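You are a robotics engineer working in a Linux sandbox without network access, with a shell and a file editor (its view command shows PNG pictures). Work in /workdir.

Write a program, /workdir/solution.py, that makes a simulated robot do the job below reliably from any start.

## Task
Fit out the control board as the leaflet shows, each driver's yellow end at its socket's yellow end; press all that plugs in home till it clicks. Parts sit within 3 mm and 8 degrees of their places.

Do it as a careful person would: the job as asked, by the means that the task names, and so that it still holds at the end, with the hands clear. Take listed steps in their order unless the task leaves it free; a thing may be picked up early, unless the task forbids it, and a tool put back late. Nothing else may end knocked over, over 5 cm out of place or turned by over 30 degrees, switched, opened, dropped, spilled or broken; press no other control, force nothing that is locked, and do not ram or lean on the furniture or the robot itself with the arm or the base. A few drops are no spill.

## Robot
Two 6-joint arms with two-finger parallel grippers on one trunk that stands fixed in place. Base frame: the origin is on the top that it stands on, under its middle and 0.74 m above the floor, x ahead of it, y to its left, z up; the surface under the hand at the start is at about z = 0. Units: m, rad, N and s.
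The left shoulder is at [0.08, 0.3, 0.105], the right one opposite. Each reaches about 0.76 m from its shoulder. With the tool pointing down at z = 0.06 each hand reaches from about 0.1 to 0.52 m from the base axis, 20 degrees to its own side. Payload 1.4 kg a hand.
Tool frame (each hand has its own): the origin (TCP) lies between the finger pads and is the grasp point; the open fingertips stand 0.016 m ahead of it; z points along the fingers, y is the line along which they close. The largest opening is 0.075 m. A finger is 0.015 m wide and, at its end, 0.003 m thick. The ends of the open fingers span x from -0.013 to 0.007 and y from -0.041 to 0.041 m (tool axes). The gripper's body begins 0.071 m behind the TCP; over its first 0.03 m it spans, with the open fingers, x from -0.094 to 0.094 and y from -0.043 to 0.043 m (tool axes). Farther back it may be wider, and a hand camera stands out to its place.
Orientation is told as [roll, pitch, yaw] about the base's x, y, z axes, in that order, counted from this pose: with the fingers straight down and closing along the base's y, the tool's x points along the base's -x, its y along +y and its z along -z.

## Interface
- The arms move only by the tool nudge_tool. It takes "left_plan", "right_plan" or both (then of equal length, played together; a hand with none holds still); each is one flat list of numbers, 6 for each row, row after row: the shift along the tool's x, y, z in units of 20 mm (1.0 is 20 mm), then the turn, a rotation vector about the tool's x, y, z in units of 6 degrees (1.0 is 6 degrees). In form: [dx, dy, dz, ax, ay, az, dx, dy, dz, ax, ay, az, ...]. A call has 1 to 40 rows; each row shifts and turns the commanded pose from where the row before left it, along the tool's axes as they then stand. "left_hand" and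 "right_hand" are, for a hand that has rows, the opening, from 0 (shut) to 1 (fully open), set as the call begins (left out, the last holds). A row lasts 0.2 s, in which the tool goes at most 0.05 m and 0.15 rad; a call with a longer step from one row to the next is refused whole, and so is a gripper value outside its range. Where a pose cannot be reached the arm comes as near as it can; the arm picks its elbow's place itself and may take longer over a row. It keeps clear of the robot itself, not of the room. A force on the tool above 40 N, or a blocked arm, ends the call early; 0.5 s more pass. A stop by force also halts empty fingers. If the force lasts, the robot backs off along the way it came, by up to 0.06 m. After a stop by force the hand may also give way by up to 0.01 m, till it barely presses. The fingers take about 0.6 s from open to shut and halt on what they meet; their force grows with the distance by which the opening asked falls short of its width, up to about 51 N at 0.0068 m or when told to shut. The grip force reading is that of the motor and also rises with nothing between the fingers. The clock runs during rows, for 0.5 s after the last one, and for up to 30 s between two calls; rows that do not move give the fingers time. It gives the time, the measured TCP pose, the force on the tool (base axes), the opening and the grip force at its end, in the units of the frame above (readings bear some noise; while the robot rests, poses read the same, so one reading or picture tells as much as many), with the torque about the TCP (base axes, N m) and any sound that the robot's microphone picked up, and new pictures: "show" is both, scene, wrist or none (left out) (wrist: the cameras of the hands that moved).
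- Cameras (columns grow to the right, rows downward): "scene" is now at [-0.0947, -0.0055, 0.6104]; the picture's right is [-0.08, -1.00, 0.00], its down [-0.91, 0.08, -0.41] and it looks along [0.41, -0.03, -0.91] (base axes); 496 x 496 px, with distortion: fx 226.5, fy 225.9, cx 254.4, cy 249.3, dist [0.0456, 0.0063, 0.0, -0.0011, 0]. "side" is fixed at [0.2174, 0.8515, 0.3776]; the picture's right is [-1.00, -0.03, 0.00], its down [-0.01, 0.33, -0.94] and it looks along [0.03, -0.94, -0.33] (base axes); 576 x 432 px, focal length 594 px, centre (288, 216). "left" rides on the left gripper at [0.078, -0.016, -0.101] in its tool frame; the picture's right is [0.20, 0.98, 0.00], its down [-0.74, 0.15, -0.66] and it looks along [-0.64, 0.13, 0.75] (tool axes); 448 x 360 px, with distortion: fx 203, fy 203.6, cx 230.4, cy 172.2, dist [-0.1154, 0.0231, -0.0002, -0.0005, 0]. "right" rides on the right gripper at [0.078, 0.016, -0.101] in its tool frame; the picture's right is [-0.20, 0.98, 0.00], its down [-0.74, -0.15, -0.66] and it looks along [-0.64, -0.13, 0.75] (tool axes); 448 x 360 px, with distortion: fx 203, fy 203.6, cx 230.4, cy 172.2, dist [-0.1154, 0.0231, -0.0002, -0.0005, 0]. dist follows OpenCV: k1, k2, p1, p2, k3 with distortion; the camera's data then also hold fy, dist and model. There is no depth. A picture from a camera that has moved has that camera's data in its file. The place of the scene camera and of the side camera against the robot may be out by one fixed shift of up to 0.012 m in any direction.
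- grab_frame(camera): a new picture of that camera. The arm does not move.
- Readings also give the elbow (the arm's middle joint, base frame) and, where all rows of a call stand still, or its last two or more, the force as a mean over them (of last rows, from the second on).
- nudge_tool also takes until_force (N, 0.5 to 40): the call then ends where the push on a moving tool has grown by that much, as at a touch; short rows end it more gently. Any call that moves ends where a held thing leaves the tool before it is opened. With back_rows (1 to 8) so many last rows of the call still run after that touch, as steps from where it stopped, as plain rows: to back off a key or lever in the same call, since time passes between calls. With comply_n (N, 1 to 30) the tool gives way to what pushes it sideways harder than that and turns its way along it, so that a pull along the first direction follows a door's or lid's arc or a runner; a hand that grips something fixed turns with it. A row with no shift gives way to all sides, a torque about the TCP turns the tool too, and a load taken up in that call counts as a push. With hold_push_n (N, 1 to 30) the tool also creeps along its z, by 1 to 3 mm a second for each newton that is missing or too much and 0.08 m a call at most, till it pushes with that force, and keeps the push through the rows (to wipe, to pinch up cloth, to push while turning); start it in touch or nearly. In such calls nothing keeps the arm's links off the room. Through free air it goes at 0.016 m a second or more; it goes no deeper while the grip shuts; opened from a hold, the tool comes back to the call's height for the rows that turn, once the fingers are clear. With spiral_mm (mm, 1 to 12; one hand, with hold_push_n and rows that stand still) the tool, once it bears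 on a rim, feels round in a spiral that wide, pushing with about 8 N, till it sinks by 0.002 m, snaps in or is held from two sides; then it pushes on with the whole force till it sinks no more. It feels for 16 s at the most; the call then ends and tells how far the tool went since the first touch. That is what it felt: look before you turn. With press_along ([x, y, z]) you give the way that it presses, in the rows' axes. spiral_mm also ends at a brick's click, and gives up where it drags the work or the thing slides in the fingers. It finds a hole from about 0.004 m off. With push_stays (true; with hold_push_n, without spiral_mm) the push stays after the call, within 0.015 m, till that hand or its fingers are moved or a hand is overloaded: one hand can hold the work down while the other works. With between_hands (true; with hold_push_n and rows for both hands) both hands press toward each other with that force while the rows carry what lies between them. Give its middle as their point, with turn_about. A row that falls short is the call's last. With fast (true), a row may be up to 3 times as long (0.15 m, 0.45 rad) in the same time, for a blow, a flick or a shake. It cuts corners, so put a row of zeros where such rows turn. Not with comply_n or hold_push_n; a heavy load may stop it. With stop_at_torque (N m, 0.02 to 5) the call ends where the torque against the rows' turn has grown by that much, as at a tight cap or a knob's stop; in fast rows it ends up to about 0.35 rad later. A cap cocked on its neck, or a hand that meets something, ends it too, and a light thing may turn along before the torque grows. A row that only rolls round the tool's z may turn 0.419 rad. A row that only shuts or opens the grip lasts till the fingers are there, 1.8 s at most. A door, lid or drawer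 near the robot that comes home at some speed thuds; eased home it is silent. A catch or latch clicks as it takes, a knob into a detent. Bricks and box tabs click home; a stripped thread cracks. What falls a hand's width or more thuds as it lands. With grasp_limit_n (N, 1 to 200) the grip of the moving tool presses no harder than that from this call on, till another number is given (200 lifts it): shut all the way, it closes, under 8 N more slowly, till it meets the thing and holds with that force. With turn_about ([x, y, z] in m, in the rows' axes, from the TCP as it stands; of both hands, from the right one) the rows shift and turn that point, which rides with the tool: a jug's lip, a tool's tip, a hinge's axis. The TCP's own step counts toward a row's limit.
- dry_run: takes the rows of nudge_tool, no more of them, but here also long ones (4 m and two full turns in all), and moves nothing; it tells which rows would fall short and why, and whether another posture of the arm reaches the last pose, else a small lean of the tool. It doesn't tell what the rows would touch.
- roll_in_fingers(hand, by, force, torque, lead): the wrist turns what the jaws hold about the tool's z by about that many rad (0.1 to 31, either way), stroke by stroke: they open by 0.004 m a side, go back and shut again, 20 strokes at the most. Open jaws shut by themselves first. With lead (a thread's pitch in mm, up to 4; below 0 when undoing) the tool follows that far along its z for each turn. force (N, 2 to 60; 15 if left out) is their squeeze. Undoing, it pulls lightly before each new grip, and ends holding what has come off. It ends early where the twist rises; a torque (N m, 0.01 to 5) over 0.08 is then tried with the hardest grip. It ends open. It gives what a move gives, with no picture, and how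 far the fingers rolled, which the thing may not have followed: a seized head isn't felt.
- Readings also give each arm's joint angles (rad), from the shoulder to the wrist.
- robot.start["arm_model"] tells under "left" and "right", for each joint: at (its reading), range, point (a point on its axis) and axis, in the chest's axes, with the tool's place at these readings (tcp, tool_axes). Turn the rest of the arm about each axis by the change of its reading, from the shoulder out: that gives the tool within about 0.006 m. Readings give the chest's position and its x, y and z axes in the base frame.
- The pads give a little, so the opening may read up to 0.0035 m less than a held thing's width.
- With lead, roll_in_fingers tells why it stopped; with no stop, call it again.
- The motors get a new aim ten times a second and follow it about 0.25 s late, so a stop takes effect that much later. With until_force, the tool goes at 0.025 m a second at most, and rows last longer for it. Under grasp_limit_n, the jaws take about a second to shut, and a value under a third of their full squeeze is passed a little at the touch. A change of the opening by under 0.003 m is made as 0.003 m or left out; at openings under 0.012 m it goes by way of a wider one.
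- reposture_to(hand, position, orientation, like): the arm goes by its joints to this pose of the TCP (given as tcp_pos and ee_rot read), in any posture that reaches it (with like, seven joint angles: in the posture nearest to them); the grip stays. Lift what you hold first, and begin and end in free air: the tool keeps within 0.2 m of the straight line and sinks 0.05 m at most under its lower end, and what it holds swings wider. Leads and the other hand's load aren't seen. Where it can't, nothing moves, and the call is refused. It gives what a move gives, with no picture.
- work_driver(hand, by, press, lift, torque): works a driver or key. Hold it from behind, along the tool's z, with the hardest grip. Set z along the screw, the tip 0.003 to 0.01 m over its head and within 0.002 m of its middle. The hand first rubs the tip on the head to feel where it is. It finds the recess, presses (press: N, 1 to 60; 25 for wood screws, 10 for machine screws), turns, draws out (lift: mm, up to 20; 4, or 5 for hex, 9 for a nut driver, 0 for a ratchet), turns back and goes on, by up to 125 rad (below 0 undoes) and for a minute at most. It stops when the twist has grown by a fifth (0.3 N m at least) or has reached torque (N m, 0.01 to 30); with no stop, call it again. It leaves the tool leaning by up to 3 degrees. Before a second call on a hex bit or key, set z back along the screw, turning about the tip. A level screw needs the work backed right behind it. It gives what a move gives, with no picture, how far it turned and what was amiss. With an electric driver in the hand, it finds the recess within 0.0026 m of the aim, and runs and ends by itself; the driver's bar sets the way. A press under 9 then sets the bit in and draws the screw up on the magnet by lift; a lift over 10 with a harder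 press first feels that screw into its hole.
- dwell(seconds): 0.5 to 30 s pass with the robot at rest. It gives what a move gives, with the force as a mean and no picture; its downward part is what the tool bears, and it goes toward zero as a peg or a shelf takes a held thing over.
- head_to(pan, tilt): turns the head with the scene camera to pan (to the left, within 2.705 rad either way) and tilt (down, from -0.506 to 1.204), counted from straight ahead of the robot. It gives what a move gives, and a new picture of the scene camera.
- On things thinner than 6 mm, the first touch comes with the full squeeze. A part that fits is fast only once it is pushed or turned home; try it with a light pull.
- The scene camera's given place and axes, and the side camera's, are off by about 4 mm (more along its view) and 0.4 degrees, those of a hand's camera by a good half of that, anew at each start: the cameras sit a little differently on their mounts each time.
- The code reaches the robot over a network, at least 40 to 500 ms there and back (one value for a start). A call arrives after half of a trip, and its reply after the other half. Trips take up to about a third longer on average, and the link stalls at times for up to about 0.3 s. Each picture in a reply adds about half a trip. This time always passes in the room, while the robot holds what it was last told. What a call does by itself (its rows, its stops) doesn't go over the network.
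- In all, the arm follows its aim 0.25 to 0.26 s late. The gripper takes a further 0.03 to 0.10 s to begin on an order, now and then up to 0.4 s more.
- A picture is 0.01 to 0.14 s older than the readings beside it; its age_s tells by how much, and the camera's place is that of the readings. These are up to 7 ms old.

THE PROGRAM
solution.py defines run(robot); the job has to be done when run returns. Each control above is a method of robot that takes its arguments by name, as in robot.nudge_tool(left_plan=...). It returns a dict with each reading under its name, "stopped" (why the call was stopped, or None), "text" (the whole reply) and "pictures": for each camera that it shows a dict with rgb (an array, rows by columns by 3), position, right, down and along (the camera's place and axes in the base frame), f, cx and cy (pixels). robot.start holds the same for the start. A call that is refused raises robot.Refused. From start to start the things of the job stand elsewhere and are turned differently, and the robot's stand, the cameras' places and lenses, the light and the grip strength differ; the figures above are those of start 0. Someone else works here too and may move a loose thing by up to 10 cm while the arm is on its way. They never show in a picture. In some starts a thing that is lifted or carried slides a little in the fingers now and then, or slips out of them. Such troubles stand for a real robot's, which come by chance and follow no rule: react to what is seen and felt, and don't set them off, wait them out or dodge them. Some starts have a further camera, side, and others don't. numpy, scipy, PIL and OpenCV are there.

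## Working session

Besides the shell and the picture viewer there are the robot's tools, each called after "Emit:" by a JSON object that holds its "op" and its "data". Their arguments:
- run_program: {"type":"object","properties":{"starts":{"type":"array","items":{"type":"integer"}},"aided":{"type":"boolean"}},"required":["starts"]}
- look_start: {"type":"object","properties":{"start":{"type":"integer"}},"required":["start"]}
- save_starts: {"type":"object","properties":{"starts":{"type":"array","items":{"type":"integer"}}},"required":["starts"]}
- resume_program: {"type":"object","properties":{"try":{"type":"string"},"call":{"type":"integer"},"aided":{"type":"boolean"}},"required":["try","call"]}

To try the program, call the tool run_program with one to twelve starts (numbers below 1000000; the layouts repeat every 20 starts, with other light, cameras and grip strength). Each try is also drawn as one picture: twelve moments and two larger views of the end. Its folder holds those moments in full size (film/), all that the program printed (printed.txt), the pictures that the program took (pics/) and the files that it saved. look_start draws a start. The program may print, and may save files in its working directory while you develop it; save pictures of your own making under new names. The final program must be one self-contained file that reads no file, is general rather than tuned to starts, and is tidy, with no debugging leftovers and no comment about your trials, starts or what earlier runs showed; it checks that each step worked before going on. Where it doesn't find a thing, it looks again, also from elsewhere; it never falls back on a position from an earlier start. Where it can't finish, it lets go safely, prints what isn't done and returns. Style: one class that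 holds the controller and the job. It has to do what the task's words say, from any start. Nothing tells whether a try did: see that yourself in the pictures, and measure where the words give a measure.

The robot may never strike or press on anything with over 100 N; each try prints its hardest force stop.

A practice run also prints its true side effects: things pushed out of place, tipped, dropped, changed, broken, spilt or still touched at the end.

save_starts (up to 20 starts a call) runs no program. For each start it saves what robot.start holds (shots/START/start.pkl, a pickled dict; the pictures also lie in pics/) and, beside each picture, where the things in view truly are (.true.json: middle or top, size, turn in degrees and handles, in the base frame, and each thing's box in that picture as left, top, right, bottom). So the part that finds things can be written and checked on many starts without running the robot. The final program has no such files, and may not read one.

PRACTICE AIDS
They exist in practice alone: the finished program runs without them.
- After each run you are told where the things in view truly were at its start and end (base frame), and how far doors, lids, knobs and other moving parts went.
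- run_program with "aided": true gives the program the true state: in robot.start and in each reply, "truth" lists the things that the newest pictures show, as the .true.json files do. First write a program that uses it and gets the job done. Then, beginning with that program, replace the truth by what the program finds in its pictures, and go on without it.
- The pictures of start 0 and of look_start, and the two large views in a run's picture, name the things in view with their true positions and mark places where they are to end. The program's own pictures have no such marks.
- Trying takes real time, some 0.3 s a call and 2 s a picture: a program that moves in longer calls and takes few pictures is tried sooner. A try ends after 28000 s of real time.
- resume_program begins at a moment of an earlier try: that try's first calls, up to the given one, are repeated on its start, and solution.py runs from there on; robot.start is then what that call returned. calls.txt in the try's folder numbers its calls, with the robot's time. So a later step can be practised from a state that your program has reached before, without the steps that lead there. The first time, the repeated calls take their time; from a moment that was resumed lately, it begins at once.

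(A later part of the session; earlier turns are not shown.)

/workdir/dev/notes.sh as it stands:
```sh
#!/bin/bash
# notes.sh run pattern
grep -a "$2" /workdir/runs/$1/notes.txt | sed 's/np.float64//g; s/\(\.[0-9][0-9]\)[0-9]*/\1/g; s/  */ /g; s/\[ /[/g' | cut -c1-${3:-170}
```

```bash
cd /workdir/dev; cat > lean.py <<'EOF'
import sys,re
for s in sys.argv[2:]:
    print('==',s); line=''
    for l in open(f'/workdir/runs/{sys.argv[1]}_start{s}/notes.txt',errors='ignore'):
        w=l.replace('[',' ').replace(']',' ').split()
        if len(w)<3: continue
        if w[2]=='LEAN':
            f=[float(x) for x in w[3:9]+w[10:19]]
            line+=' %s%.0f:%.1f,%.1f,%.1f/%.0f'%('x%.1f@'%f[3] if f[3] else '',f[1],f[6],f[7],f[8],f[13])+('*' if 'snap' in l else '')
            continue
        if w[2] in('FEEL','FELT','SEAT','END','SETBACK','PLAN') or w[2]=='press':
            if w[2]=='press': line+=' P%s(%.1f)'%(w[4],sum(float(x)**2 for x in w[8:11])**.5)+('*' if 'snap' in l else ''); continue
            if line: print('   ',line); line=''
            print(' '.join(re.sub(r'(\.\d)\d+',r'\1',x) for x in w[1:])[:110])
EOF
python3 lean.py 024 48 41 65 72 75 77 56
```

```text
== 48
82 SETBACK the ivory stick is not found
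156 PLAN memory stick 2.1 'right' 2.1
174 PLAN memory stick 1.9 'right' 1.9
     P7(1.5)
200 FEEL lag 10.1 up 1.0
     0:-2.5,0.7,-3.8/0 2:-2.7,0.6,-3.7/-1 4:-2.7,0.8,-3.7/-2 6:-2.7,1.8,-4.0/-2 8:-2.8,4.0,-4.1/-1 6:-2.8,3.7,-4.2/1 4:-2.8,3.8,-4.2/1 2:-2.8,3.6,-4.2/1 0:-2.8,2.0,-3.9/2 -2:-2.8,1.9,-3.9/1 -4:-3.2,0.1,-3.8/1 -6:-2.9,-1.7,-3.7/1 -8:-3.2,-3.0,-3.8/1 -10:-3.0,-4.0,-3.7/1 -8:-3.0,-3.9,-3.7/1 -6:-3.0,-3.8,-3.6/-1 -4:-3.0,-3.7,-3.6/0 -2:-2.9,-2.8,-3.5/0 0:-3.0,-1.8,-3.6/-1 2:-3.2,0.1,-3.6/-2 4:-3.2,1.2,-3.6/-1 6:-3.2,2.7,-3.7/-2 8:-3.4,3.7,-3.9/-2 x1.0@7:-0.5,7.2,-5.9/0 x1.5@4:0.3,6.6,-5.5/1 x2.0@10:0.4,7.2,-5.5/-2 x2.5@4:1.8,6.3,-4.7/-0 x3.0@9:2.4,6.9,-4.4/-4 x3.0@4:2.4,6.3,-4.5/0 x1.0@6:0.1,6.8,-7.5/-1
231 FELT -0.9 6.3 -6.0
     P8(2.6) P13(4.3)
235 SEAT 0.6 4.2 6.1 -11.7 13.1 -8.2 6.3
     P10(3.5) P14(4.3) P10(3.2) P14(4.3)
245 END memory stick False True 1.1 0.4 6.2 -53.3 5.7 -19.8
     P7(0.4) P10(1.8) P14(1.2) P18(2.6)
278 END memory stick False True 1.3 0.5 8.1 10.1 -3.5 -42.9
279 PLAN memory stick 2.1 'right' 2.1
299 PLAN memory stick 2.0 'right' 2.0
     P7(1.9)
322 FEEL lag 10.6 up 1.0
     0:-3.8,-0.4,-1.0/-1 2:-3.5,0.4,-1.0/-2 4:-3.8,1.9,-1.2/-1 6:-4.0,2.5,-1.0/-1 8:-3.7,4.5,-2.2/-2 6:-3.7,4.3,-2.2/-1 4:-3.5,3.9,-2.2/2 2:-3.6,4.0,-2.3/1 0:-3.6,3.6,-2.3/2 -2:-3.6,3.6,-2.3/3 -4:-3.6,3.4,-2.4/4 -6:-3.5,2.6,-2.1/5 -8:-3.5,1.7,-2.1/4 -10:-3.6,0.5,-2.3/5 -12:-3.7,-0.9,-2.7/4 x1.0@2:-2.5,0.0,-2.2/-3 x1.5@-3:-1.7,-0.4,-2.2/0 x2.0@3:-0.1,0.1,-1.5/-4 x2.5@-3:2.3,-0.5,-2.5/-1 x3.0@2:2.7,-0.3,-2.3/-2 x3.0@-3:2.7,-0.6,-2.4/-1 x1.0@-1:0.4,0.4,-5.0/-0
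345 FELT 1.3 -0.6 -2.4
     P8(3.8) P13(5.1)
349 SEAT 1.1 -1.0 9.0 11.6 19.8 -15.6 9.2
355 FEEL lag 10.7 up 1.0
     0:-1.9,0.4,-1.1/-2 2:-1.9,0.4,-1.0/-1 4:-2.1,1.4,-1.0/-1 6:-2.1,2.5,-0.8/-2 8:-2.3,3.0,-0.8/-2 10:-2.6,4.4,-0.7/-3 12:-2.4,5.3,-0.4/-2 14:-2.8,6.8,-0.4/-2 12:-2.8,6.7,-0.4/-0 10:-2.8,6.6,-0.5/-1 8:-2.8,6.3,-0.5/0 6:-2.9,5.7,-0.6/1 4:-2.6,3.9,-0.9/1 2:-2.6,2.8,-1.0/1 0:-2.5,1.5,-1.0/1 -2:-2.2,0.6,-1.4/2 -4:-2.3,-0.5,-2.1/1 -6:-2.3,-0.9,-2.1/3 -8:-2.2,-1.1,-2.0/3 -10:-2.2,-1.4,-2.0/5 -12:-2.3,-1.3,-2.0/5 -14:-2.2,-1.5,-2.0/8 x1.0@2:-0.3,-0.4,-2.5/-3 x1.5@-3:1.7,-0.5,-2.6/0 x2.0@2:2.3,-0.3,-2.2/-3 x2.5@-3:2.7,-0.9,-2.0/-1 x3.0@2:3.3,-0.5,-1.8/-3 x3.0@-3:3.3,-0.9,-1.8/-0 x1.0@-1:0.4,0.1,-4.9/1
385 FELT 1.4 -0.7 -2.2
     P8(3.5) P13(5.1)
389 SEAT 1.0 -0.9 9.0 6.8 14.6 -18.6 9.2
393 FEEL lag 10.8 up 1.0
     0:-2.7,2.7,-0.8/-3 2:-2.7,3.1,-0.8/-1 4:-3.1,3.9,-0.3/-2 6:-3.3,4.6,-0.4/-1 8:-3.4,5.4,-0.3/-1 10:-3.7,7.6,-0.3/-1 8:-3.7,7.5,-0.3/-1 6:-3.6,7.4,-0.3/0 4:-3.7,7.1,-0.3/2 2:-3.7,6.4,-0.3/1 0:-4.0,5.0,-0.7/1 -2:-4.0,3.9,-0.9/1 -4:-3.9,2.7,-0.8/0 -6:-3.8,-0.1,-1.6/1 -8:-3.8,-0.4,-1.6/2 -10:-3.8,-0.9,-1.5/3 -12:-3.8,-1.0,-1.5/4 x1.0@2:-2.6,0.5,-1.4/-5 x1.5@-3:-1.9,-0.1,-1.5/-1 x2.0@3:-1.9,0.6,-1.5/-2 x2.5@-2:1.9,-0.3,-2.4/0 x3.0@3:2.7,0.3,-1.8/-4 x3.0@-3:2.9,-0.3,-1.9/-0 x1.0@-0:0.1,0.1,-4.7/-2
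418 FELT -0.2 -0.0 -3.1
     P8(2.5) P13(4.1)
422 SEAT 0.9 -0.4 8.9 -3.6 5.3 -13.4 9.0
422 SETBACK the stick does not go in
426 PLAN memory stick 5.0 'right', 'left', 'right' 0.2 0.1 2.6
452 PLAN memory stick 4.1 'left', 'right' 0.1 3.0
477 PLAN memory stick 2.7 'right' 2.7
== 41
79 PLAN memory stick 1.7 'right' 1.7
100 PLAN memory stick 1.6 'right' 1.6
104 SETBACK the stick sits askew in the fingers
117 PLAN memory stick 2.3 'right' 2.3
138 PLAN memory stick 2.3 'right' 2.3
     P7(1.6)
158 SETBACK the stick sits askew in the fingers
161 PLAN memory stick 6.1 'right', 'left', 'right' 0.4 0.2 1.6
166 SETBACK the left hand has no room to take the stick
167 PLAN memory stick 6.5 'right', 'left', 'right' 0.4 0.6 2.2
195 PLAN memory stick 10.5 'left', 'right' 0.2 8.7
222 PLAN memory stick 1.9 'right' 1.9
226 SETBACK the stick sits askew in the fingers
227 PLAN memory stick 6.4 'right', 'left', 'right' 0.2 0.6 2.9
232 SETBACK the left hand has no room to take the stick
244 PLAN memory stick 1.4 'right' 1.4
264 PLAN memory stick 1.2 'right' 1.2
     P7(0.6)
291 FEEL lag 12.8 up 1.0
     0:-2.3,0.6,-2.4/0 2:-2.3,0.8,-2.2/0 4:-2.3,1.1,-2.3/-0 6:-2.6,1.0,-2.2/-1 8:-3.0,1.3,-2.3/-2 10:-3.1,3.4,-3.2/-5 12:-3.3,3.5,-3.4/-4 14:-3.8,4.2,-2.9/-4 12:-3.0,4.0,-3.2/-3 10:-2.9,4.1,-3.0/-2 8:-2.8,3.9,-3.1/-0 6:-2.6,3.5,-2.9/2 4:-2.6,3.5,-3.0/1 2:-2.5,3.4,-3.0/2 0:-2.5,3.2,-3.0/2 -2:-2.4,2.9,-3.0/1 -4:-2.4,2.5,-3.0/3 -6:-2.7,2.2,-3.0/2 -8:-2.5,1.5,-3.3/4 -10:-2.5,1.3,-3.3/4 -12:-2.5,1.1,-3.4/4 x1.0@4:-1.6,2.3,-3.3/-2 x1.5@-1:-0.3,2.1,-4.5/1 x2.0@5:-0.2,2.9,-4.5/0 x2.5@-0:0.0,2.3,-4.6/1 x3.0@5:0.2,2.8,-4.5/1 x3.0@-0:0.2,2.2,-4.6/2 x1.0@2:-0.5,2.4,-7.4/0
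320 FELT -1.3 1.9 -5.3
     P8(4.4) P13(10.4)*
326 END memory stick True True -1.5 2.3 0.5 25.7 10.1 -20.8
== 65
77 PLAN memory stick 2.3 'right', 'left' 0.1 1.2
98 PLAN memory stick 9.0 'right', 'left' 0.1 7.8
118 SETBACK the left hand is held off the stick
120 PLAN memory stick 10.1 'right', 'left' 0.1 8.9
146 PLAN memory stick 2.2 'left' 2.2
     P7(1.6)
170 FEEL lag 9.0 up -1.0
     0:-3.0,-0.5,-1.4/1 2:-3.0,-0.3,-1.5/-0 4:-3.0,-0.2,-1.3/-1 6:-2.8,0.8,-1.6/-2 8:-2.4,2.6,-1.4/-1 10:-2.5,5.4,-1.5/-2 8:-2.5,5.2,-1.5/-1 6:-2.5,5.1,-1.5/-0 4:-2.5,5.0,-1.5/2 2:-2.4,4.2,-1.4/2 0:-2.0,3.1,-1.5/1 -2:-2.0,0.9,-1.5/2 -4:-2.0,-1.1,-1.5/2 -6:-2.2,-2.7,-2.6/1 -8:-2.3,-2.8,-2.5/3 -10:-2.3,-3.0,-2.4/4 -12:-2.3,-3.1,-2.5/6 -14:-2.5,-3.1,-2.6/5 x1.0@-0:-0.0,-1.8,-4.3/-2 x1.5@-5:0.1,-2.9,-4.6/0 x1.0@-3:-0.2,-2.5,-6.8/-0
192 FELT -0.5 -1.3 -4.0
     P8(4.8) P13(10.4)*
198 END memory stick True True -0.3 -1.5 1.0 -56.4 21.7 14.0
== 72
75 PLAN memory stick 3.9 'right', 'left' 0.1 2.7
96 PLAN memory stick 4.3 'right', 'left' 0.1 2.7
117 SETBACK the left hand is held off the stick
119 PLAN memory stick 6.3 'right', 'left', 'right' 0.1 0.6 3.4
147 PLAN memory stick 5.6 'left', 'right' 0.2 4.3
173 PLAN memory stick 3.8 'right' 3.8
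184 SETBACK the left hand finds no clear way
186 PLAN memory stick 7.3 'right', 'left', 'right' 0.5 0.6 4.0
214 PLAN memory stick 6.3 'left', 'right', 'left' 0.2 0.5 3.4
240 PLAN memory stick 4.9 'right', 'left' 0.1 3.7
266 PLAN memory stick 3.2 'left' 3.2
     P7(0.9)
289 FEEL lag 12.2 up 1.0
     0:-1.7,-0.8,-2.4/1 2:-1.5,-1.1,-2.5/-0 4:-1.4,-0.9,-2.6/0 6:-1.4,-0.0,-2.8/-1 8:-0.8,1.2,-5.1/1 10:-0.5,1.1,-5.4/0 x1.0@1:0.7,0.5,-8.6/-0
297 FELT 1.1 0.6 -4.3
     P8(5.6) P13(7.0)
301 SEAT -0.4 0.5 5.1 25.2 -3.3 19.7 5.2
     P10(4.5) P14(5.9) P18(11.6)*
308 END memory stick True True -0.0 0.8 -0.0 40.8 -15.2 22.1
== 75
76 PLAN memory stick 2.8 'right', 'left' 0.1 1.6
96 PLAN memory stick 9.5 'right', 'left' 0.1 8.3
123 PLAN memory stick 1.7 'left' 1.7
     P7(0.8)
144 FEEL lag 21.1 up -1.0
     0:-0.2,-0.9,-1.1/1 2:-0.1,-0.4,-0.9/1 4:0.1,-0.3,-1.1/-1 6:0.1,-0.2,-1.1/-1 8:0.1,0.5,-0.9/-0 10:-0.1,1.0,-0.9/-1 12:-0.1,3.1,-0.5/-2 14:-0.7,3.8,-0.7/-2 12:-0.8,4.2,-0.8/-1 10:-0.8,3.9,-0.8/0 8:-0.9,3.6,-0.8/0 6:-0.8,3.8,-0.9/-1 4:-0.8,3.3,-0.9/-0 2:-0.5,2.8,-0.9/-1 0:-0.3,2.5,-0.8/0 -2:-0.1,1.4,-1.1/-0 -4:0.3,0.2,-0.9/0 -6:0.9,-2.7,-1.8/-1 -8:0.9,-2.9,-1.7/0 -10:1.1,-3.5,-1.5/1 -8:1.3,-3.3,-1.5/-0 -6:1.2,-3.1,-1.4/1 -4:1.2,-2.7,-1.2/-0 -2:1.2,-2.6,-1.4/-0 0:1.1,-2.2,-2.6/-0 2:1.3,-2.1,-2.8/-0 4:1.3,-1.9,-3.5/-1 6:1.2,-1.8,-3.8/-2 8:1.0,-1.7,-3.8/-2 10:1.0,-1.7,-3.8/-2 12:1.1,-1.6,-5.1/-3 x1.0@-2:2.2,-2.6,-6.1/1
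177 FELT 0.3 -1.6 -3.8
     P8(4.3) P13(7.2)
181 SEAT 0.6 -1.7 6.0 -10.3 2.4 5.6 6.1
     P10(3.7) P14(8.1)*
187 END memory stick True True 1. -1.8 1.6 -15.2 2.4 9.5
== 77
82 PLAN memory stick 2.2 'right', 'left' 0.1 1.1
102 PLAN memory stick 5.6 'right', 'left', 'right' 0.1 0.2 2.7
129 PLAN memory stick 3.4 'left', 'right', 'left' 0.2 0.1 1.0
150 SETBACK the right hand is held off the stick
153 PLAN memory stick 3.8 'left', 'right', 'left' 0.2 0.5 1.0
181 PLAN memory stick 2.2 'right', 'left' 0.1 1.0
208 PLAN memory stick 1.1 'left' 1.1
     P7(2.5)
227 FEEL lag 12.6 up 1.0
     0:-1.9,0.1,0.4/-0 2:-2.1,0.4,0.5/-1 4:-2.1,0.4,0.4/-1 6:-2.2,0.6,0.5/-1 8:-2.2,2.0,-0.6/-1 10:-2.4,2.7,-1.0/-3 12:-2.4,2.7,-1.0/-4 14:-2.8,2.9,-0.9/-4 16:-3.3,3.3,-0.8/-5 14:-2.8,2.8,-0.7/-4 12:-2.7,2.7,-0.7/-4 10:-2.5,2.7,-0.6/-3 8:-2.5,2.6,-0.6/-2 6:-2.5,2.7,-0.6/-1 4:-2.5,2.4,-0.7/0 2:-2.5,2.4,-0.6/-0 0:-2.1,2.3,-0.7/1 -2:-2.0,2.1,-0.6/2 -4:-2.0,2.0,-0.6/4 -6:-2.0,1.9,-0.7/3 -8:-2.1,1.4,-0.8/5 -10:-2.0,1.2,-0.7/4 -12:-2.0,0.8,-0.7/5 x1.0@4:-1.1,1.7,-0.8/-3 x1.5@-1:1.0,1.6,-1.4/-1 x2.0@5:1.1,2.0,-1.7/-2 x2.5@-1:1.2,1.7,-2.1/1 x3.0@5:1.2,2.1,-2.3/-1 x3.0@-1:1.1,1.7,-2.2/0 x1.0@2:0.8,1.8,-4.9/3
258 FELT 0.3 1.4 -1.5
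     P8(4.9) P13(7.1)
262 SEAT 0.9 0.8 8.1 28.8 29.7 -2.8 8.4
265 FEEL lag 12.5 up 1.0
     0:0.0,1.1,-4.8/-0 2:0.0,1.2,-4.6/-0 4:-0.2,1.9,-4.9/-5 6:-0.2,1.5,-4.7/-2 8:-0.5,1.7,-4.7/-4 10:-0.1,1.8,-4.8/-3 12:-0.8,1.9,-4.4/-6 14:-0.8,1.7,-4.4/-6 16:-0.8,1.9,-4.5/-5 14:-0.4,1.9,-4.5/-4 12:-0.3,1.7,-4.5/-2 10:-0.3,1.9,-4.6/-2 8:-0.2,2.0,-4.4/-2 6:-0.2,1.7,-4.5/-0 4:-0.2,2.0,-4.5/-2 2:-0.2,1.7,-4.6/1 0:0.0,1.3,-4.5/1 -2:0.1,1.4,-4.4/1 -4:0.1,1.3,-4.4/3 -6:0.1,1.5,-4.6/4 -8:0.1,1.0,-4.4/4 -10:-0.1,1.0,-4.4/4 -12:-0.1,-0.1,-4.5/6 -14:-0.1,-0.3,-4.5/6 x1.0@3:0.2,1.1,-4.6/-1 x1.5@-2:0.5,0.7,-4.4/0 x2.0@4:0.3,0.5,-4.4/-3 x2.5@-3:0.7,0.5,-4.5/2 x3.0@3:0.7,1.6,-4.6/-3 x3.0@-1:0.8,0.8,-4.5/1 x1.0@1:0.4,0.8,-5.7/-1
297 FELT -0.0 0.3 -3.8
     P8(2.9) P13(5.1)
301 SEAT 0.5 -0.6 8.1 22.8 17.7 -9.6 8.3
304 FEEL lag 12.4 up 1.0
     0:-0.1,0.2,-4.7/1 2:-0.2,0.4,-4.8/-1 4:-0.3,0.4,-4.8/-2 6:0.0,0.8,-4.9/-1 8:-0.3,0.7,-4.8/-2 10:-0.2,0.9,-5.0/-4 12:-0.6,0.9,-4.9/-4 14:-0.9,0.7,-4.5/-6 12:-0.3,0.8,-5.0/-4 10:-0.3,0.9,-4.8/-4 8:-0.1,0.9,-4.7/-1 6:-0.1,0.7,-4.8/-2 4:-0.1,0.6,-4.8/-1 2:-0.1,0.5,-4.8/1 0:-0.1,0.2,-4.7/3 -2:0.0,0.2,-4.5/3 -4:0.0,0.4,-4.7/3 -6:0.0,0.3,-4.7/4 -8:0.1,0.2,-4.6/4 -10:-0.2,0.1,-4.5/4 -12:-0.2,-0.0,-4.5/4 -14:-0.2,-0.2,-4.7/5 x1.0@3:-0.4,0.7,-3.9/-2 x1.5@-2:-0.2,0.6,-3.9/1 x2.0@4:-0.1,1.1,-4.0/-3 x2.5@-2:0.1,0.5,-4.1/-1 x3.0@4:-0.0,0.8,-4.1/-2 x3.0@-2:-0.1,0.6,-4.0/2 x1.0@1:-0.2,0.7,-5.1/0
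334 FELT -0.3 0.5 -3.7
     P8(3.0) P13(6.3)
338 SEAT 0.5 -0.5 6.2 28.6 24.9 3.0 6.5
     P10(3.4) P14(4.7) P18(12.6) P10(3.5) P14(4.8) P18(16.8)*
349 END memory stick True True 4.5 0.4 -13.7 66.3 52.3 48.3
== 56
108 PLAN memory stick 2.3 'right', 'left' 0.1 1.1
128 PLAN memory stick 5.7 'right', 'left', 'right' 0.1 0.2 2.4
154 PLAN memory stick 3.4 'left', 'right', 'left' 0.2 0.1 1.0
181 PLAN memory stick 2.5 'right', 'left' 0.1 1.1
208 PLAN memory stick 1.1 'left' 1.1
     P7(1.4)
228 FEEL lag 10.5 up 1.0
     0:-2.1,1.5,-1.7/0 2:-1.9,1.8,-1.6/-1 4:-2.0,1.8,-1.6/-0 6:-2.2,2.0,-1.6/-2 8:-2.2,2.1,-1.6/-2 10:-2.4,2.2,-1.6/-3 12:-3.0,2.4,-1.6/-5 14:-3.8,2.5,-0.7/-7 12:-3.3,2.5,-0.8/-5 10:-2.7,2.4,-1.1/-3 8:-2.8,2.5,-0.9/-4 6:-2.5,2.3,-0.8/-2 4:-2.5,2.2,-0.8/-1 2:-2.7,1.6,-0.5/2 0:-2.6,1.6,-0.5/1 -2:-2.6,1.3,-0.4/1 -4:-2.6,1.1,-0.6/4 -6:-2.5,1.3,-0.6/4 -8:-2.5,1.1,-0.7/5 -10:-2.5,1.0,-0.5/6 x1.0@4:-1.6,1.7,-1.0/-2 x1.5@-1:-0.2,1.4,-2.5/2 x2.0@4:-0.0,1.8,-2.6/-1 x2.5@-1:0.1,1.5,-2.6/1 x3.0@5:0.1,2.0,-2.8/-4 x3.0@-1:0.1,1.6,-2.7/2 x1.0@2:-0.3,2.0,-4.6/0
256 FELT -0.3 1.1 -2.8
     P8(2.9) P13(4.7)
260 SEAT -0.1 0.7 7.6 10.4 -11.0 -9.9 7.7
     P10(3.2) P14(4.5) P18(14.3) P10(3.3) P14(4.7) P18(11.9)
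273 END memory stick False True 7.4 1.3 -9.5 32.7 1.3 12.4
274 PLAN memory stick 1.1 'left' 1.1
291 SETBACK the stick is not where it was
297 PLAN memory stick 2.5 'left' 2.5
308 SETBACK the stick is not where it was
315 PLAN memory stick 3.4 'right' 3.4
336 SETBACK the control board has been moved
338 PLAN memory stick 3.5 'right' 3.5
349 SETBACK the control board has been moved
351 PLAN memory stick 3.4 'right' 3.4
358 SETBACK the control board has been moved
360 PLAN memory stick 5.4 'right' 5.4
367 SETBACK the control board has been moved
386 SETBACK the control board has been moved
```

```bash
cd /workdir; grep -l "def hold" runs/*/src/*.py | head; for f in $(grep -l "def hold" runs/*/src/*.py | head -1) $(grep -l "def hold" runs/*/src/*.py | tail -1); do echo $f; grep -A22 "def hold" $f; done; grep -a -A14 " hold " runs/01[89]*/notes.txt runs/020*/notes.txt | grep -a "hold\|press" | cut -c1-200 | head -40
```

```text
runs/019_start0/src/c_models.py
runs/019_start0/src/k_plug.py
runs/020_start0/src/c_models.py
runs/020_start0/src/k_plug.py
runs/021_start0/src/c_models.py
runs/021_start0/src/k_plug.py
runs/021_start11/src/c_models.py
runs/021_start11/src/k_plug.py
runs/021_start2/src/c_models.py
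runs/021_start2/src/k_plug.py
runs/019_start0/src/c_models.py
def holder(x, y, width, length, top, slots, long):
    return [block(span(x, width), span(y, length), (9, top), 'pink')] + [slot(x + s, y, 2.9, long, top) for s in slots]


def parts_board_shape(hand):
    """The board with foam holders on one hand's side, its y axis pointing away from the robot."""
    if hand == 'left':
        groups = [holder(x, y, 22.5, 29.3, 19, (-6.35, 6.35), 21.6) for x, y in ((-65, -75), (0, -75), (65, -75), (0, 0))]
        groups += [holder(-40, 75, 30.5, 30.5, 20, (-8, 8), 16.7), holder(55, 60, 12, 29, 19, (0,), 22),
                   [block(span(-65, 29.3), span(0, 22.5), (9, 19), 'pink'), slot(-65, -6.35, 21.6, 2.9, 19),
                    slot(-65, 6.35, 21.6, 2.9, 19)]]
    else:
        groups = [holder(x, -75, 12.5, 25.5, 20, (0,), 16.8) for x in (-80, -30, 20)]
        groups += [[block(span(x, 4), span(55, 4), (9, 12), 'black')] for x in (-102, 102)]
    plate = block(span(0, 210 if hand == 'left' else 250), (-120, 120), (0, 9), 'ply')
    marks = np.r_[[g[0].verts[4:].mean(0) for g in groups], plate.verts[4:]]
    rest = [block(span(80, 12), (-78, -48), (9, 15))] * (hand == 'right')
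    return solid([plate] + sum(groups, rest), [plate] + rest + [g[0] for g in groups], marks=marks, blunt=0.25)


def leaflet_shape():
    """The leaflet leans back from its foot, which runs along its y axis."""
    return solid([wedge((0, 0, 193, -210, 210), (267, 186, 195, -210, 210))])
runs/024_start77/src/c_models.py
def holder(x, y, width, length, top, slots, long):
    return [block(span(x, width), span(y, length), (9, top), 'pink')] + [slot(x + s, y, 2.9, long, top) for s in slots]


def parts_board_shape(hand):
    """The board with foam holders on one hand's side, its y axis pointing away from the robot."""
    if hand == 'left':
        groups = [holder(x, y, 22.5, 29.3, 19, (-6.35, 6.35), 21.6) for x, y in ((-65, -75), (0, -75), (65, -75), (0, 0))]
        groups += [holder(-40, 75, 30.5, 30.5, 20, (-8, 8), 16.7), holder(55, 60, 12, 29, 19, (0,), 22),
                   [block(span(-65, 29.3), span(0, 22.5), (9, 19), 'pink'), slot(-65, -6.35, 21.6, 2.9, 19),
                    slot(-65, 6.35, 21.6, 2.9, 19)]]
    else:
        groups = [holder(x, -75, 12.5, 25.5, 20, (0,), 16.8) for x in (-80, -30, 20)]
        groups += [[block(span(x, 4), span(55, 4), (9, 12), 'black')] for x in (-102, 102)]
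    plate = block(span(0, 210 if hand == 'left' else 250), (-120, 120), (0, 9), 'ply')
    marks = np.r_[[g[0].verts[4:].mean(0) for g in groups], plate.verts[4:]]
    rest = [block(span(80, 12), (-78, -48), (9, 15))] * (hand == 'right')
    return solid([plate] + sum(groups, rest), [plate] + rest + [g[0] for g in groups], marks=marks, blunt=0.25)


def leaflet_shape():
    """The leaflet leans back from its foot, which runs along its y axis."""
    return solid([wedge((0, 0, 193, -210, 210), (267, 186, 195, -210, 210))])
runs/019_start0/notes.txt:804 55 hold right 0.36 [0.09 0.04 0.06]
runs/019_start0/notes.txt-820 66 press right 10 [-0.02 -0.15 14.67] [ 0.18 -0.06  2.01  2.88 -5.43  2.4 ] 
runs/019_start0/notes.txt-822 67 press right 28 [-0.49  0.6  27.43] [ -0.34  -3.15  -3.4  -13.85  -0.93   4.41] 
runs/019_start0/notes.txt-830 74 press left 5 [ 9.27 10.4  13.29] [-2.45 -2.08  1.93 -7.19 14.81  0.91] 
runs/019_start0/notes.txt-832 76 press left 10 [10.37 15.44 14.34] [  0.01  -1.98   2.57 -12.11  -1.09   3.94] 
runs/019_start0/notes.txt-834 77 press left 14 [11.71 21.61 15.18] [  0.38  -2.76   3.27 -14.92  -0.03   2.95] 
runs/019_start0/notes.txt-835 78 press left 18 [14.41 24.76 12.6 ] [  0.33  -3.16   3.76 -15.22  -0.85   4.45] 
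runs/020_start0/notes.txt:805 56 hold right 0.44 [0.09 0.05 0.06]
runs/020_start0/notes.txt-820 66 press right 10 [ 0.8   0.73 15.84] [ 0.01 -0.7   1.79  1.18 -6.83  2.33] 
runs/020_start0/notes.txt-822 67 press right 28 [-1.4   1.83 27.97] [ -0.55  -4.75  -3.38 -18.6    0.19   0.94] 
runs/020_start0/notes.txt-828 73 press left 5 [ 2.64  6.6  -0.09] [-1.09  0.81  0.98 -2.78  3.99  4.3 ] 
runs/020_start0/notes.txt-833 77 press left 5 [ 1.58  7.72 -0.09] [-0.51  0.41  1.18 -2.43  4.9   4.05] 
runs/020_start0/notes.txt-841 85 press left 5 [ 2.21  5.18 -0.16] [ 0.01  0.6   0.6  -3.77  1.31  4.05] 
```

```bash
cd /workdir; grep -A16 "def hold_\|def steady" runs/020_start0/src/k_plug.py | head -30; dev/notes.sh 020_start0 'press\|SEAT\|END\|large control\|SETB' 170 | sed -n 1,60p; dev/notes.sh 021_start0 'hold\|press' 150 | grep -A14 hold | head -30
```

```text
    def hold_board(self, hand, part, seat, count=6000):
        """Holds the control board down, as near as may be to the line of a level push, if the hand can reach it."""
        spots = np.c_[self.rng.uniform((-0.02, -0.068), (0.108, 0.068), (count, 2)), np.full(count, 0.04)]
        tips = self.fingertips(hand, carry(self.board.X, spots), -Z_AXIS, -0.005, self.walls(None), 20 * abs(spots[:, 0] - seat[0, 3]))
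        self.log('hold', hand, tips.cost, tips.M[:3, 3] if np.isfinite(tips.cost) else '')
        if np.isfinite(tips.cost):
            self.poise(tips, part, -Z_AXIS)
            self.press_with_tips(tips, -Z_AXIS, [10, 28])

    # ------------------------------------------------------------ plugging a part in

    def tool_for(self, part, seat, lift, aside=(0, 0)):
        """The tool's pose that puts its part over the seat."""
        return self.board.X @ seat @ pose(p=[*aside, lift]) @ inv(part.X)

    def on_seat(self, part, seat):
        """A part's pose in the frame of its seat."""
753 23 large control board right doubt 2.06 agree 19 20 cost 0.7 miss [-1.1 -1.52 -0.12 4.08 -1.99 -1.55] chi 3.82
780 45 large control board right doubt 1.5 agree 23 24 cost 0.69 miss [-0.37 1.16 0.5 -3.67 -0.77 0.74] chi 2.13
792 48 large control board left doubt 3.03 agree 0 5 cost 0.75 miss [1.34 -1.05 0.28 0.29 1.1 4.03] chi 2.59
798 50 large control board right doubt 7.69 agree 22 28 cost 0.6 miss [1.12 -1.32 -0.13 2.96 -0.26 3.77] chi 4.98
805 56 large control board left doubt 3.51 agree 0 5 cost 0.72 miss [-0.35 -0.1 0.12 -0.04 0.74 -1.04] chi 0.75
811 59 large control board right doubt 2.65 agree 21 21 cost 0.61 miss [0.87 0.17 0.52 -0.48 2.72 1.26] chi 1.44
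814 61 large control board right doubt 1.51 agree 21 21 cost 0.53 miss [-0.36 0.16 -0.19 -0.89 -0.92 0.9 ] chi 0.83
820 66 press right 10 [0.8 0.73 15.84] [0.01 -0.7 1.79 1.18 -6.83 2.33] 
822 67 press right 28 [-1.4 1.83 27.97] [-0.55 -4.75 -3.38 -18.6 0.19 0.94] 
828 73 press left 5 [2.64 6.6 -0.09] [-1.09 0.81 0.98 -2.78 3.99 4.3 ] 
833 77 press left 5 [1.58 7.72 -0.09] [-0.51 0.41 1.18 -2.43 4.9 4.05] 
841 85 press left 5 [2.21 5.18 -0.16] [0.01 0.6 0.6 -3.77 1.31 4.05] 
846 90 press left 5 [1.9 5.37 0.8 ] [-0.85 0.45 0.03 -4. 3.52 -4.46] 
850 92 press left 10 [2.62 9.17 0.25] [0.05 -1.67 0.9 -9.75 -0.35 -1. ] 
851 93 press left 14 [3.21 12.28 -0.03] [0.09 -2.6 1.35 -13.37 4.16 -1.73] 
853 94 press left 18 [5.33 17.77 0.29] [-0.08 -3.04 1.61 -18.38 5.04 -0.46] 
854 95 press left 22 [6.15 22.11 0.99] [-0.2 -4.07 2.24 -22.11 6.47 -0.44] 
857 97 large control board left doubt 4.1 agree 3 5 cost 0.79 miss [2.18 -1.34 -0.16 0.67 -0.32 6.36] chi 5.27
857 97 SEAT 0 False [-0.7 0.94 11.47 -0.58 -1.48 -3.92] 11.49
865 104 press left 5 [2.12 7. 0.51] [1.58 0.96 -1.18 2.76 -1.12 3.04] 
873 112 press left 5 [3.1 6.01 1.25] [0.78 0.75 -0.48 -1.03 -2.76 -1.24] 
881 120 press left 5 [0.54 6.74 -0.17] [-0.08 0.48 0.58 1.32 3.54 -1.95] 
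889 128 press left 5 [1.99 5.73 0.55] [0.48 0.78 -0.61 1.33 3.57 -2.96] 
892 130 press left 10 [2.1 10.51 0.07] [-1.16 -2.72 0.65 -10.27 3.89 -6.98] 
894 131 press left 14 [3.07 13.94 0.5 ] [-1.41 -3.17 0.8 -14.29 7.41 -4.47] 
895 132 press left 18 [5.14 16.89 0.74] [-1.41 -3.98 1.63 -18.34 7.96 -7.22] 
897 133 press left 22 [5.39 21.83 -0.2 ] [-1.35 -4.81 1.79 -20.22 8.63 -5.21] 
899 135 large control board left doubt 4.19 agree 2 5 cost 0.75 miss [2.01 -1.44 -0.13 0.45 -0.59 6.2 ] chi 5.52
899 135 SEAT 1 False [0.43 1.45 11.51 2.9 5.22 16.24] 11.57
907 142 press left 5 [0.11 7.13 0.2 ] [0.37 1.71 -0.4 6.07 7.98 -2.44] 
915 150 press left 5 [1.24 3.52 -0.2 ] [-0.92 -1.18 1.51 -8.18 0.94 -4.45] 
918 152 press left 10 [1.8 6.82 -0.14] [-1.32 -3.52 1.48 -14.98 2.71 -12.22] 
920 153 press left 14 [3.14 5.68 -2.01] [-2.46 -6.5 1.96 -23.09 6.65 -6.42] 
921 154 press left 18 [2.07 10.41 -0.76] [-3.21 -9.14 2.07 -37.27 14.31 -14.93] snap
923 155 SEAT 2 True [-0.74 -1.73 1.06 -29.49 14.8 7.83] 1.32
928 160 large control board left doubt 2.82 agree 0 5 cost 0.71 miss [-0.73 -0.13 0.27 0.34 1.96 -1.99] chi 2.1
928 160 END memory stick True True [-0.21 -1.72 1.58 -24.76 3.96 10.23]
951 174 SETBACK the right hand is held off the bridge
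979 196 large control board right doubt 2.54 agree 3 4 cost 0.63 miss [0.54 -0.47 -0.27 0.65 1.28 -0.48] chi 0.84
984 200 large control board right doubt 2.44 agree 3 4 cost 0.57 miss [-0.1 0.79 1. -1.58 -3.59 2.38] chi 3.41
991 202 large control board left doubt 2.81 agree 10 11 cost 0.81 miss [-0.66 0.27 0.99 -2.23 -0.88 -2.6 ] chi 1.75
999 209 press right 5 [-1. 0.26 1.4 ] [-0.75 -0.02 -1.18 -4.32 2.41 2.85] 
1002 211 press right 8 [0.81 0.77 -0.66] [-0.78 -2.4 -10.94 -19.38 13.41 4.71] 
1003 212 press right 12 [-0.9 -0.24 1.99] [-0.79 -2.9 -12.66 -30.09 14.48 4.28] 
1005 214 large control board right doubt 2.91 agree 0 3 cost 0.55 miss [-0.39 0.33 0.03 0.42 -0.55 -0.47] chi 0.99
1008 215 large control board left doubt 1.12 agree 9 10 cost 0.8 miss [-0.22 0.05 0.27 -0.61 0.59 -1.22] chi 1.03
1008 215 SEAT 0 False [-0.56 -0.22 0.65 -24.95 1.7 3.69] 1.41
1012 218 large control board right doubt 2.03 agree 2 3 cost 0.61 miss [0.3 -0.55 -0.86 1.66 2.81 -1.43] chi 2.55
1012 218 END fan bridge False True [-0.41 -0.54 0.8 -18.57 -2.27 1.68]
1334 897 hold right 0.42 [0.1 0.05 0.06]
1348 908 press right 10 [-0.49 0.84 12.9 ] [-0.51 -0.56 1.17 2.92 1.92 0.85] 
1350 909 press right 28 [-0.67 0.26 27.29] [-2.06 -4.61 -4.1 -20.04 11.36 2.78] 
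1358 916 press left 5 [1.77 5.62 -0.24] [-1.11 0.34 0.58 -2.2 2.72 0.52] 
1366 924 press left 5 [1.53 5.32 0.51] [0.52 -0.3 0.91 -7.56 -0.32 0.85] 
1374 932 press left 5 [1.8 5.95 0.4 ] [-1. 0.45 0.43 -5.42 -3.18 -3.63] 
1382 940 press left 5 [2.34 5.2 0.22] [0.36 -0.44 1.24 1.56 1.38 2.52] 
1385 942 press left 10 [3.25 8.2 0.24] [-0.25 -2.66 1.7 -9.41 0.3 1.81] 
1386 943 press left 14 [3.25 14.65 0.28] [-0.47 -3.37 1.9 -12.55 0.4 1.09] 
1388 944 press left 18 [5.27 17.17 0.48] [-0.46 -3.91 2.33 -16.64 0.81 4.37] 
1389 945 press left 22 [5.91 21.66 0.07] [-0.75 -4.75 2.85 -16.97 2.83 10.87] 
1399 954 press left 5 [1.81 7.95 1.01] [0.87 2.45 -1.26 8.09 -1.07 5.49] 
1408 962 press left 5 [2. 7.82 0.23] [-0.29 1.25 0.07 0.9 -0.42 0.04] 
1413 966 press left 5 [1.36 7.99 0.36] [0.35 0.66 -0.81 1.28 3.52 -1.06] 
1421 974 press left 5 [1.79 6.67 0.26] [-0.18 0.86 -0.71 1.92 5.31 -1.62] 
```

```bash
cd /workdir; for s in 0 2 3 6 8 11; do echo == $s; grep -a -A150 " hold " runs/021_start$s/notes.txt | grep -a "hold\|press.* \(14\|18\|22\|28\) \|SETB\|END\|large control" | sed 's/  */ /g' | cut -c1-130 | head -22; done
```

```text
== 0
1334 897 hold right 0.42 [0.1 0.05 0.06]
1340 900 large control board right doubt 2.61 agree 12 13 cost 0.53 miss [ 0.35 0.33 0.53 0.77 1.1 -0.42] chi 2.61
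1344 905 large control board right doubt 1.84 agree 10 11 cost 0.56 miss [-0.98 0.52 -0.05 -0.74 -2.37 1.8 ] chi 4.01
1350 909 press right 28 [-0.67 0.26 27.29] [ -2.06 -4.61 -4.1 -20.04 11.36 2.78] 
1386 943 press left 14 [ 3.25 14.65 0.28] [ -0.47 -3.37 1.9 -12.55 0.4 1.09] 
1388 944 press left 18 [ 5.27 17.17 0.48] [ -0.46 -3.91 2.33 -16.64 0.81 4.37] 
1389 945 press left 22 [ 5.91 21.66 0.07] [ -0.75 -4.75 2.85 -16.97 2.83 10.87] 
1392 947 large control board left doubt 4.11 agree 0 5 cost 0.92 miss [ 1.21 -0.7 -0.81 2.17 0.18 3.34] chi 2.87
1425 977 press left 14 [ 2.27 15.3 0.51] [ 0.3 -2.51 1.4 -11.83 2.46 -8.46] 
1427 978 press left 18 [ 4.78 17.44 0.19] [ -0.13 -3.13 1.66 -13.72 3.12 -6.44] 
1428 979 press left 22 [ 6.33 21.43 -0.1 ] [ 0.24 -3.55 2.1 -18.77 0.97 -7.33] 
1431 981 large control board left doubt 4.35 agree 3 5 cost 0.8 miss [ 0.86 -1. -0.95 1.73 -2.03 3.38] chi 3.59
1452 999 press left 14 [ 3.78 12.49 0.03] [ -1.25 -2.82 1.83 -13.78 -0.05 -7.56] 
1453 1000 press left 18 [ 5.1 16.45 0.02] [ -1.21 -3.43 2.25 -18.53 -4.35 -9.83] 
1457 1003 large control board left doubt 3.92 agree 3 5 cost 0.81 miss [-0.16 -0.53 -2.87 4.63 -4.53 0.52] chi 6.76
1475 1018 press left 14 [ 3.77 7.88 -0.02] [ -2.8 -8.77 1.33 -38.11 11.83 -5.18] snap
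1482 1024 large control board left doubt 2.94 agree 0 5 cost 0.75 miss [-0.29 0.08 0.13 0.37 1.73 -1.17] chi 0.43
1482 1024 END memory stick True True [ -0.47 -0.38 1.56 -34.45 -13.23 3.89]
1525 1054 large control board right doubt 2.51 agree 2 3 cost 0.45 miss [-0.66 -0.21 0.49 -0.23 -2.27 -1.26] chi 0.59
1533 1056 large control board left doubt 3.42 agree 3 7 cost 0.74 miss [ 0.97 -0.96 0.19 -0.55 0.01 3.37] chi 2.41
1554 1074 press right 14 [0.36 1.02 8.64] [ -0.3 -1.85 -8.69 -16.87 3.91 -1.89] 
1558 1077 press right 14 [ 0.38 0.89 13.65] [-0.85 -0.75 -1.36 -6.43 1.88 0.47] 
== 2
1356 895 hold right 2.39 [ 0. -0.01 0.05]
1363 898 large control board right doubt 3.82 agree 10 10 cost 0.59 miss [ 0.15 -1. -0.82 2.25 0.33 -0.42] chi 1.28
1366 900 large control board right doubt 2.07 agree 7 8 cost 0.55 miss [-0.11 -0.48 -0.13 0.9 -0.79 -0.29] chi 1.1
1375 903 press right 28 [-0.04 0.3 25.74] [ 0.91 4.5 4.68 29.09 5.3 -13.13] 
1375 903 SETBACK the right hand was stopped: stopped in row 17 (right hand): the arm was blocked (hand on something outside); the 
1387 908 large control board left doubt 1.56 agree 4 6 cost 0.68 miss [-0.19 -0.57 -0.67 1.58 -1.21 0.5 ] chi 0.5
1411 929 large control board left doubt 1.24 agree 8 10 cost 0.71 miss [-0.68 1.09 0.06 -2.49 -1.6 -1.58] chi 1.76
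1423 935 large control board left doubt 1.37 agree 8 11 cost 0.76 miss [-0.2 -0.81 -0.35 1.9 -1.07 1.74] chi 0.64
1428 940 large control board left doubt 1.14 agree 7 7 cost 0.77 miss [-0.69 0.79 -0.01 -1.43 -1.6 -1.02] chi 0.93
1433 945 large control board left doubt 0.98 agree 7 8 cost 0.64 miss [-0.04 -0.36 -0.4 1.3 -0.05 0.19] chi 0.59
1442 953 large control board left doubt 1.22 agree 6 7 cost 0.71 miss [-0.68 0.28 -0.12 -0.59 -1.54 -0.55] chi 0.34
1453 957 large control board left doubt 4.99 agree 3 4 cost 0.58 miss [ 0.72 -0.09 -0.27 2.43 2.14 -0.41] chi 1.14
1459 959 large control board right doubt 4.24 agree 3 6 cost 0.92 miss [ 0.85 0.07 0.41 -1.18 0.93 2.42] chi 0.81
1462 962 hold right 2.56 [-0.01 -0.01 0.06]
1468 966 large control board scene doubt 0.33 agree 13 16 cost 0.87 miss [-0.03 0.11 -0.14 0.42 0.17 1. ] chi 0.21
1474 971 large control board right doubt 2.96 agree 3 8 cost 0.68 miss [-0.37 0.23 0.5 -2.69 1.01 -1.97] chi 1.97
1485 977 press right 28 [-0.26 0.45 26.6 ] [ -4.46 -5.16 -10.72 -32.92 25.02 1.79] 
1516 1003 press left 14 [10.4 -2.39 -0.05] [-14.76 1.6 -1.1 13.98 50.64 -12.63] snap
1524 1009 large control board left doubt 5.46 agree 3 5 cost 0.33 miss [-0.43 -0.54 -0.27 2.15 -1.86 -1.15] chi 1.36
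1524 1009 END memory stick True False [ 1.49 -0.86 0.75 -32.57 12.63 -3.21]
1538 1014 large control board right doubt 2.05 agree 8 10 cost 0.61 miss [-0.78 1.56 0.41 -3.08 -2.21 1.72] chi 1.59
1549 1017 large control board right doubt 3.06 agree 10 10 cost 0.6 miss [-0.39 0.92 -0.4 -1.62 -1.31 -1.55] chi 0.38
== 3
== 6
1412 851 hold right inf 
1456 885 press left 14 [ -2.86 -11.57 2.04] [ 7.67 15.14 1.88 50.48 -24.33 21.46] 
1462 888 press left 14 [ -1.98 -11.01 1.01] [ 11.56 22.99 3.07 75.59 -37.03 26.52] 
1465 890 large control board left doubt 5.43 agree 0 5 cost 0.76 miss [ 0.38 -1.63 1.84 1. -3.35 -0.58] chi 8.98
1465 890 SETBACK the stick sits askew in the fingers
1478 895 SETBACK the right hand cannot reach there
1485 897 large control board left doubt 3.38 agree 0 3 cost 1.01 miss [-1.16 -3.08 -2.49 10.48 -0.59 -9.67] chi 13.66
1490 899 large control board right doubt 1.79 agree 0 3 cost 1.49 miss [ 4.36 -0.34 -2.65 -1.64 10.27 -1.62] chi 15.11
1499 906 large control board left doubt 3.59 agree 0 3 cost 0.55 miss [-0.72 -1.9 -0.21 6.7 -2.89 -4.41] chi 6.8
1499 906 hold right inf 
1541 940 press left 14 [-1.09 -8.39 -1.44] [ 12.21 23.96 3.03 80.21 -32.02 15.29] 
1544 942 large control board left doubt 4.07 agree 0 3 cost 0.94 miss [-1.56 -1.8 2.42 4.24 -6.79 -4.12] chi 13.59
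1544 942 SETBACK the stick sits askew in the fingers
1556 946 large control board left doubt 1.42 agree 0 5 cost 1.5 miss [-1.73 2.39 0.85 -6.05 -5.5 -1.79] chi 8.4
1574 958 large control board right doubt 2.94 agree 0 6 cost 1.5 miss [-2.63 0.31 1.52 -1.59 -5.32 -1.84] chi 5.02
1579 961 SETBACK the right hand is held off the stick
1590 965 large control board left doubt 3.55 agree 0 5 cost 1.11 miss [ 1.14 -1.3 -1.3 4.45 3.05 2.05] chi 4.82
1609 978 large control board right doubt 3.33 agree 0 3 cost 1.5 miss [ 0.27 -0.28 0.19 0.43 -1.14 2.28] chi 1.0
1615 981 SETBACK the right hand is held off the stick
1627 985 large control board left doubt 1.57 agree 0 8 cost 1.59 miss [ 0.59 3.02 1.81 -7.3 2.76 -4.9 ] chi 13.42
1640 993 large control board right doubt 2.94 agree 0 5 cost 1.19 miss [-1.06 -0.66 0.8 0.64 -3.77 0.99] chi 3.24
1646 998 large control board right doubt 1.84 agree 0 6 cost 1.05 miss [-0.35 -0.18 0.46 0. -1.45 0.74] chi 1.49
== 8
== 11
1536 926 hold right 0.53 [0.1 0.07 0.06]
1542 929 large control board right doubt 3.63 agree 11 13 cost 0.67 miss [ 0.59 -0.74 -1.51 1.86 4.15 -1.11] chi 2.42
1546 932 large control board right doubt 2.37 agree 9 11 cost 0.65 miss [ 0.09 1.23 0.38 -0.49 -1.39 3.82] chi 3.64
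1554 938 press right 28 [-0.89 1.82 26.86] [ -1.41 -2.73 -3.05 -17.95 11.82 7.91] 
1568 948 press left 14 [ 0.17 6.88 -0.45] [ 0.63 -11.15 2.38 -37.1 -7.83 -16.45] snap
1575 954 large control board left doubt 2.13 agree 6 8 cost 0.84 miss [ 0.72 0.42 -0.34 -0.29 1.78 0.56] chi 0.7
1575 954 END memory stick True True [-1.37 -2.75 -2.64 13.04 6.58 5.74]
1586 958 large control board left doubt 1.63 agree 1 3 cost 0.9 miss [ 0.63 -2.79 -0.26 7.21 2.13 0.9 ] chi 5.76
1591 963 SETBACK the driver is not where it was
```

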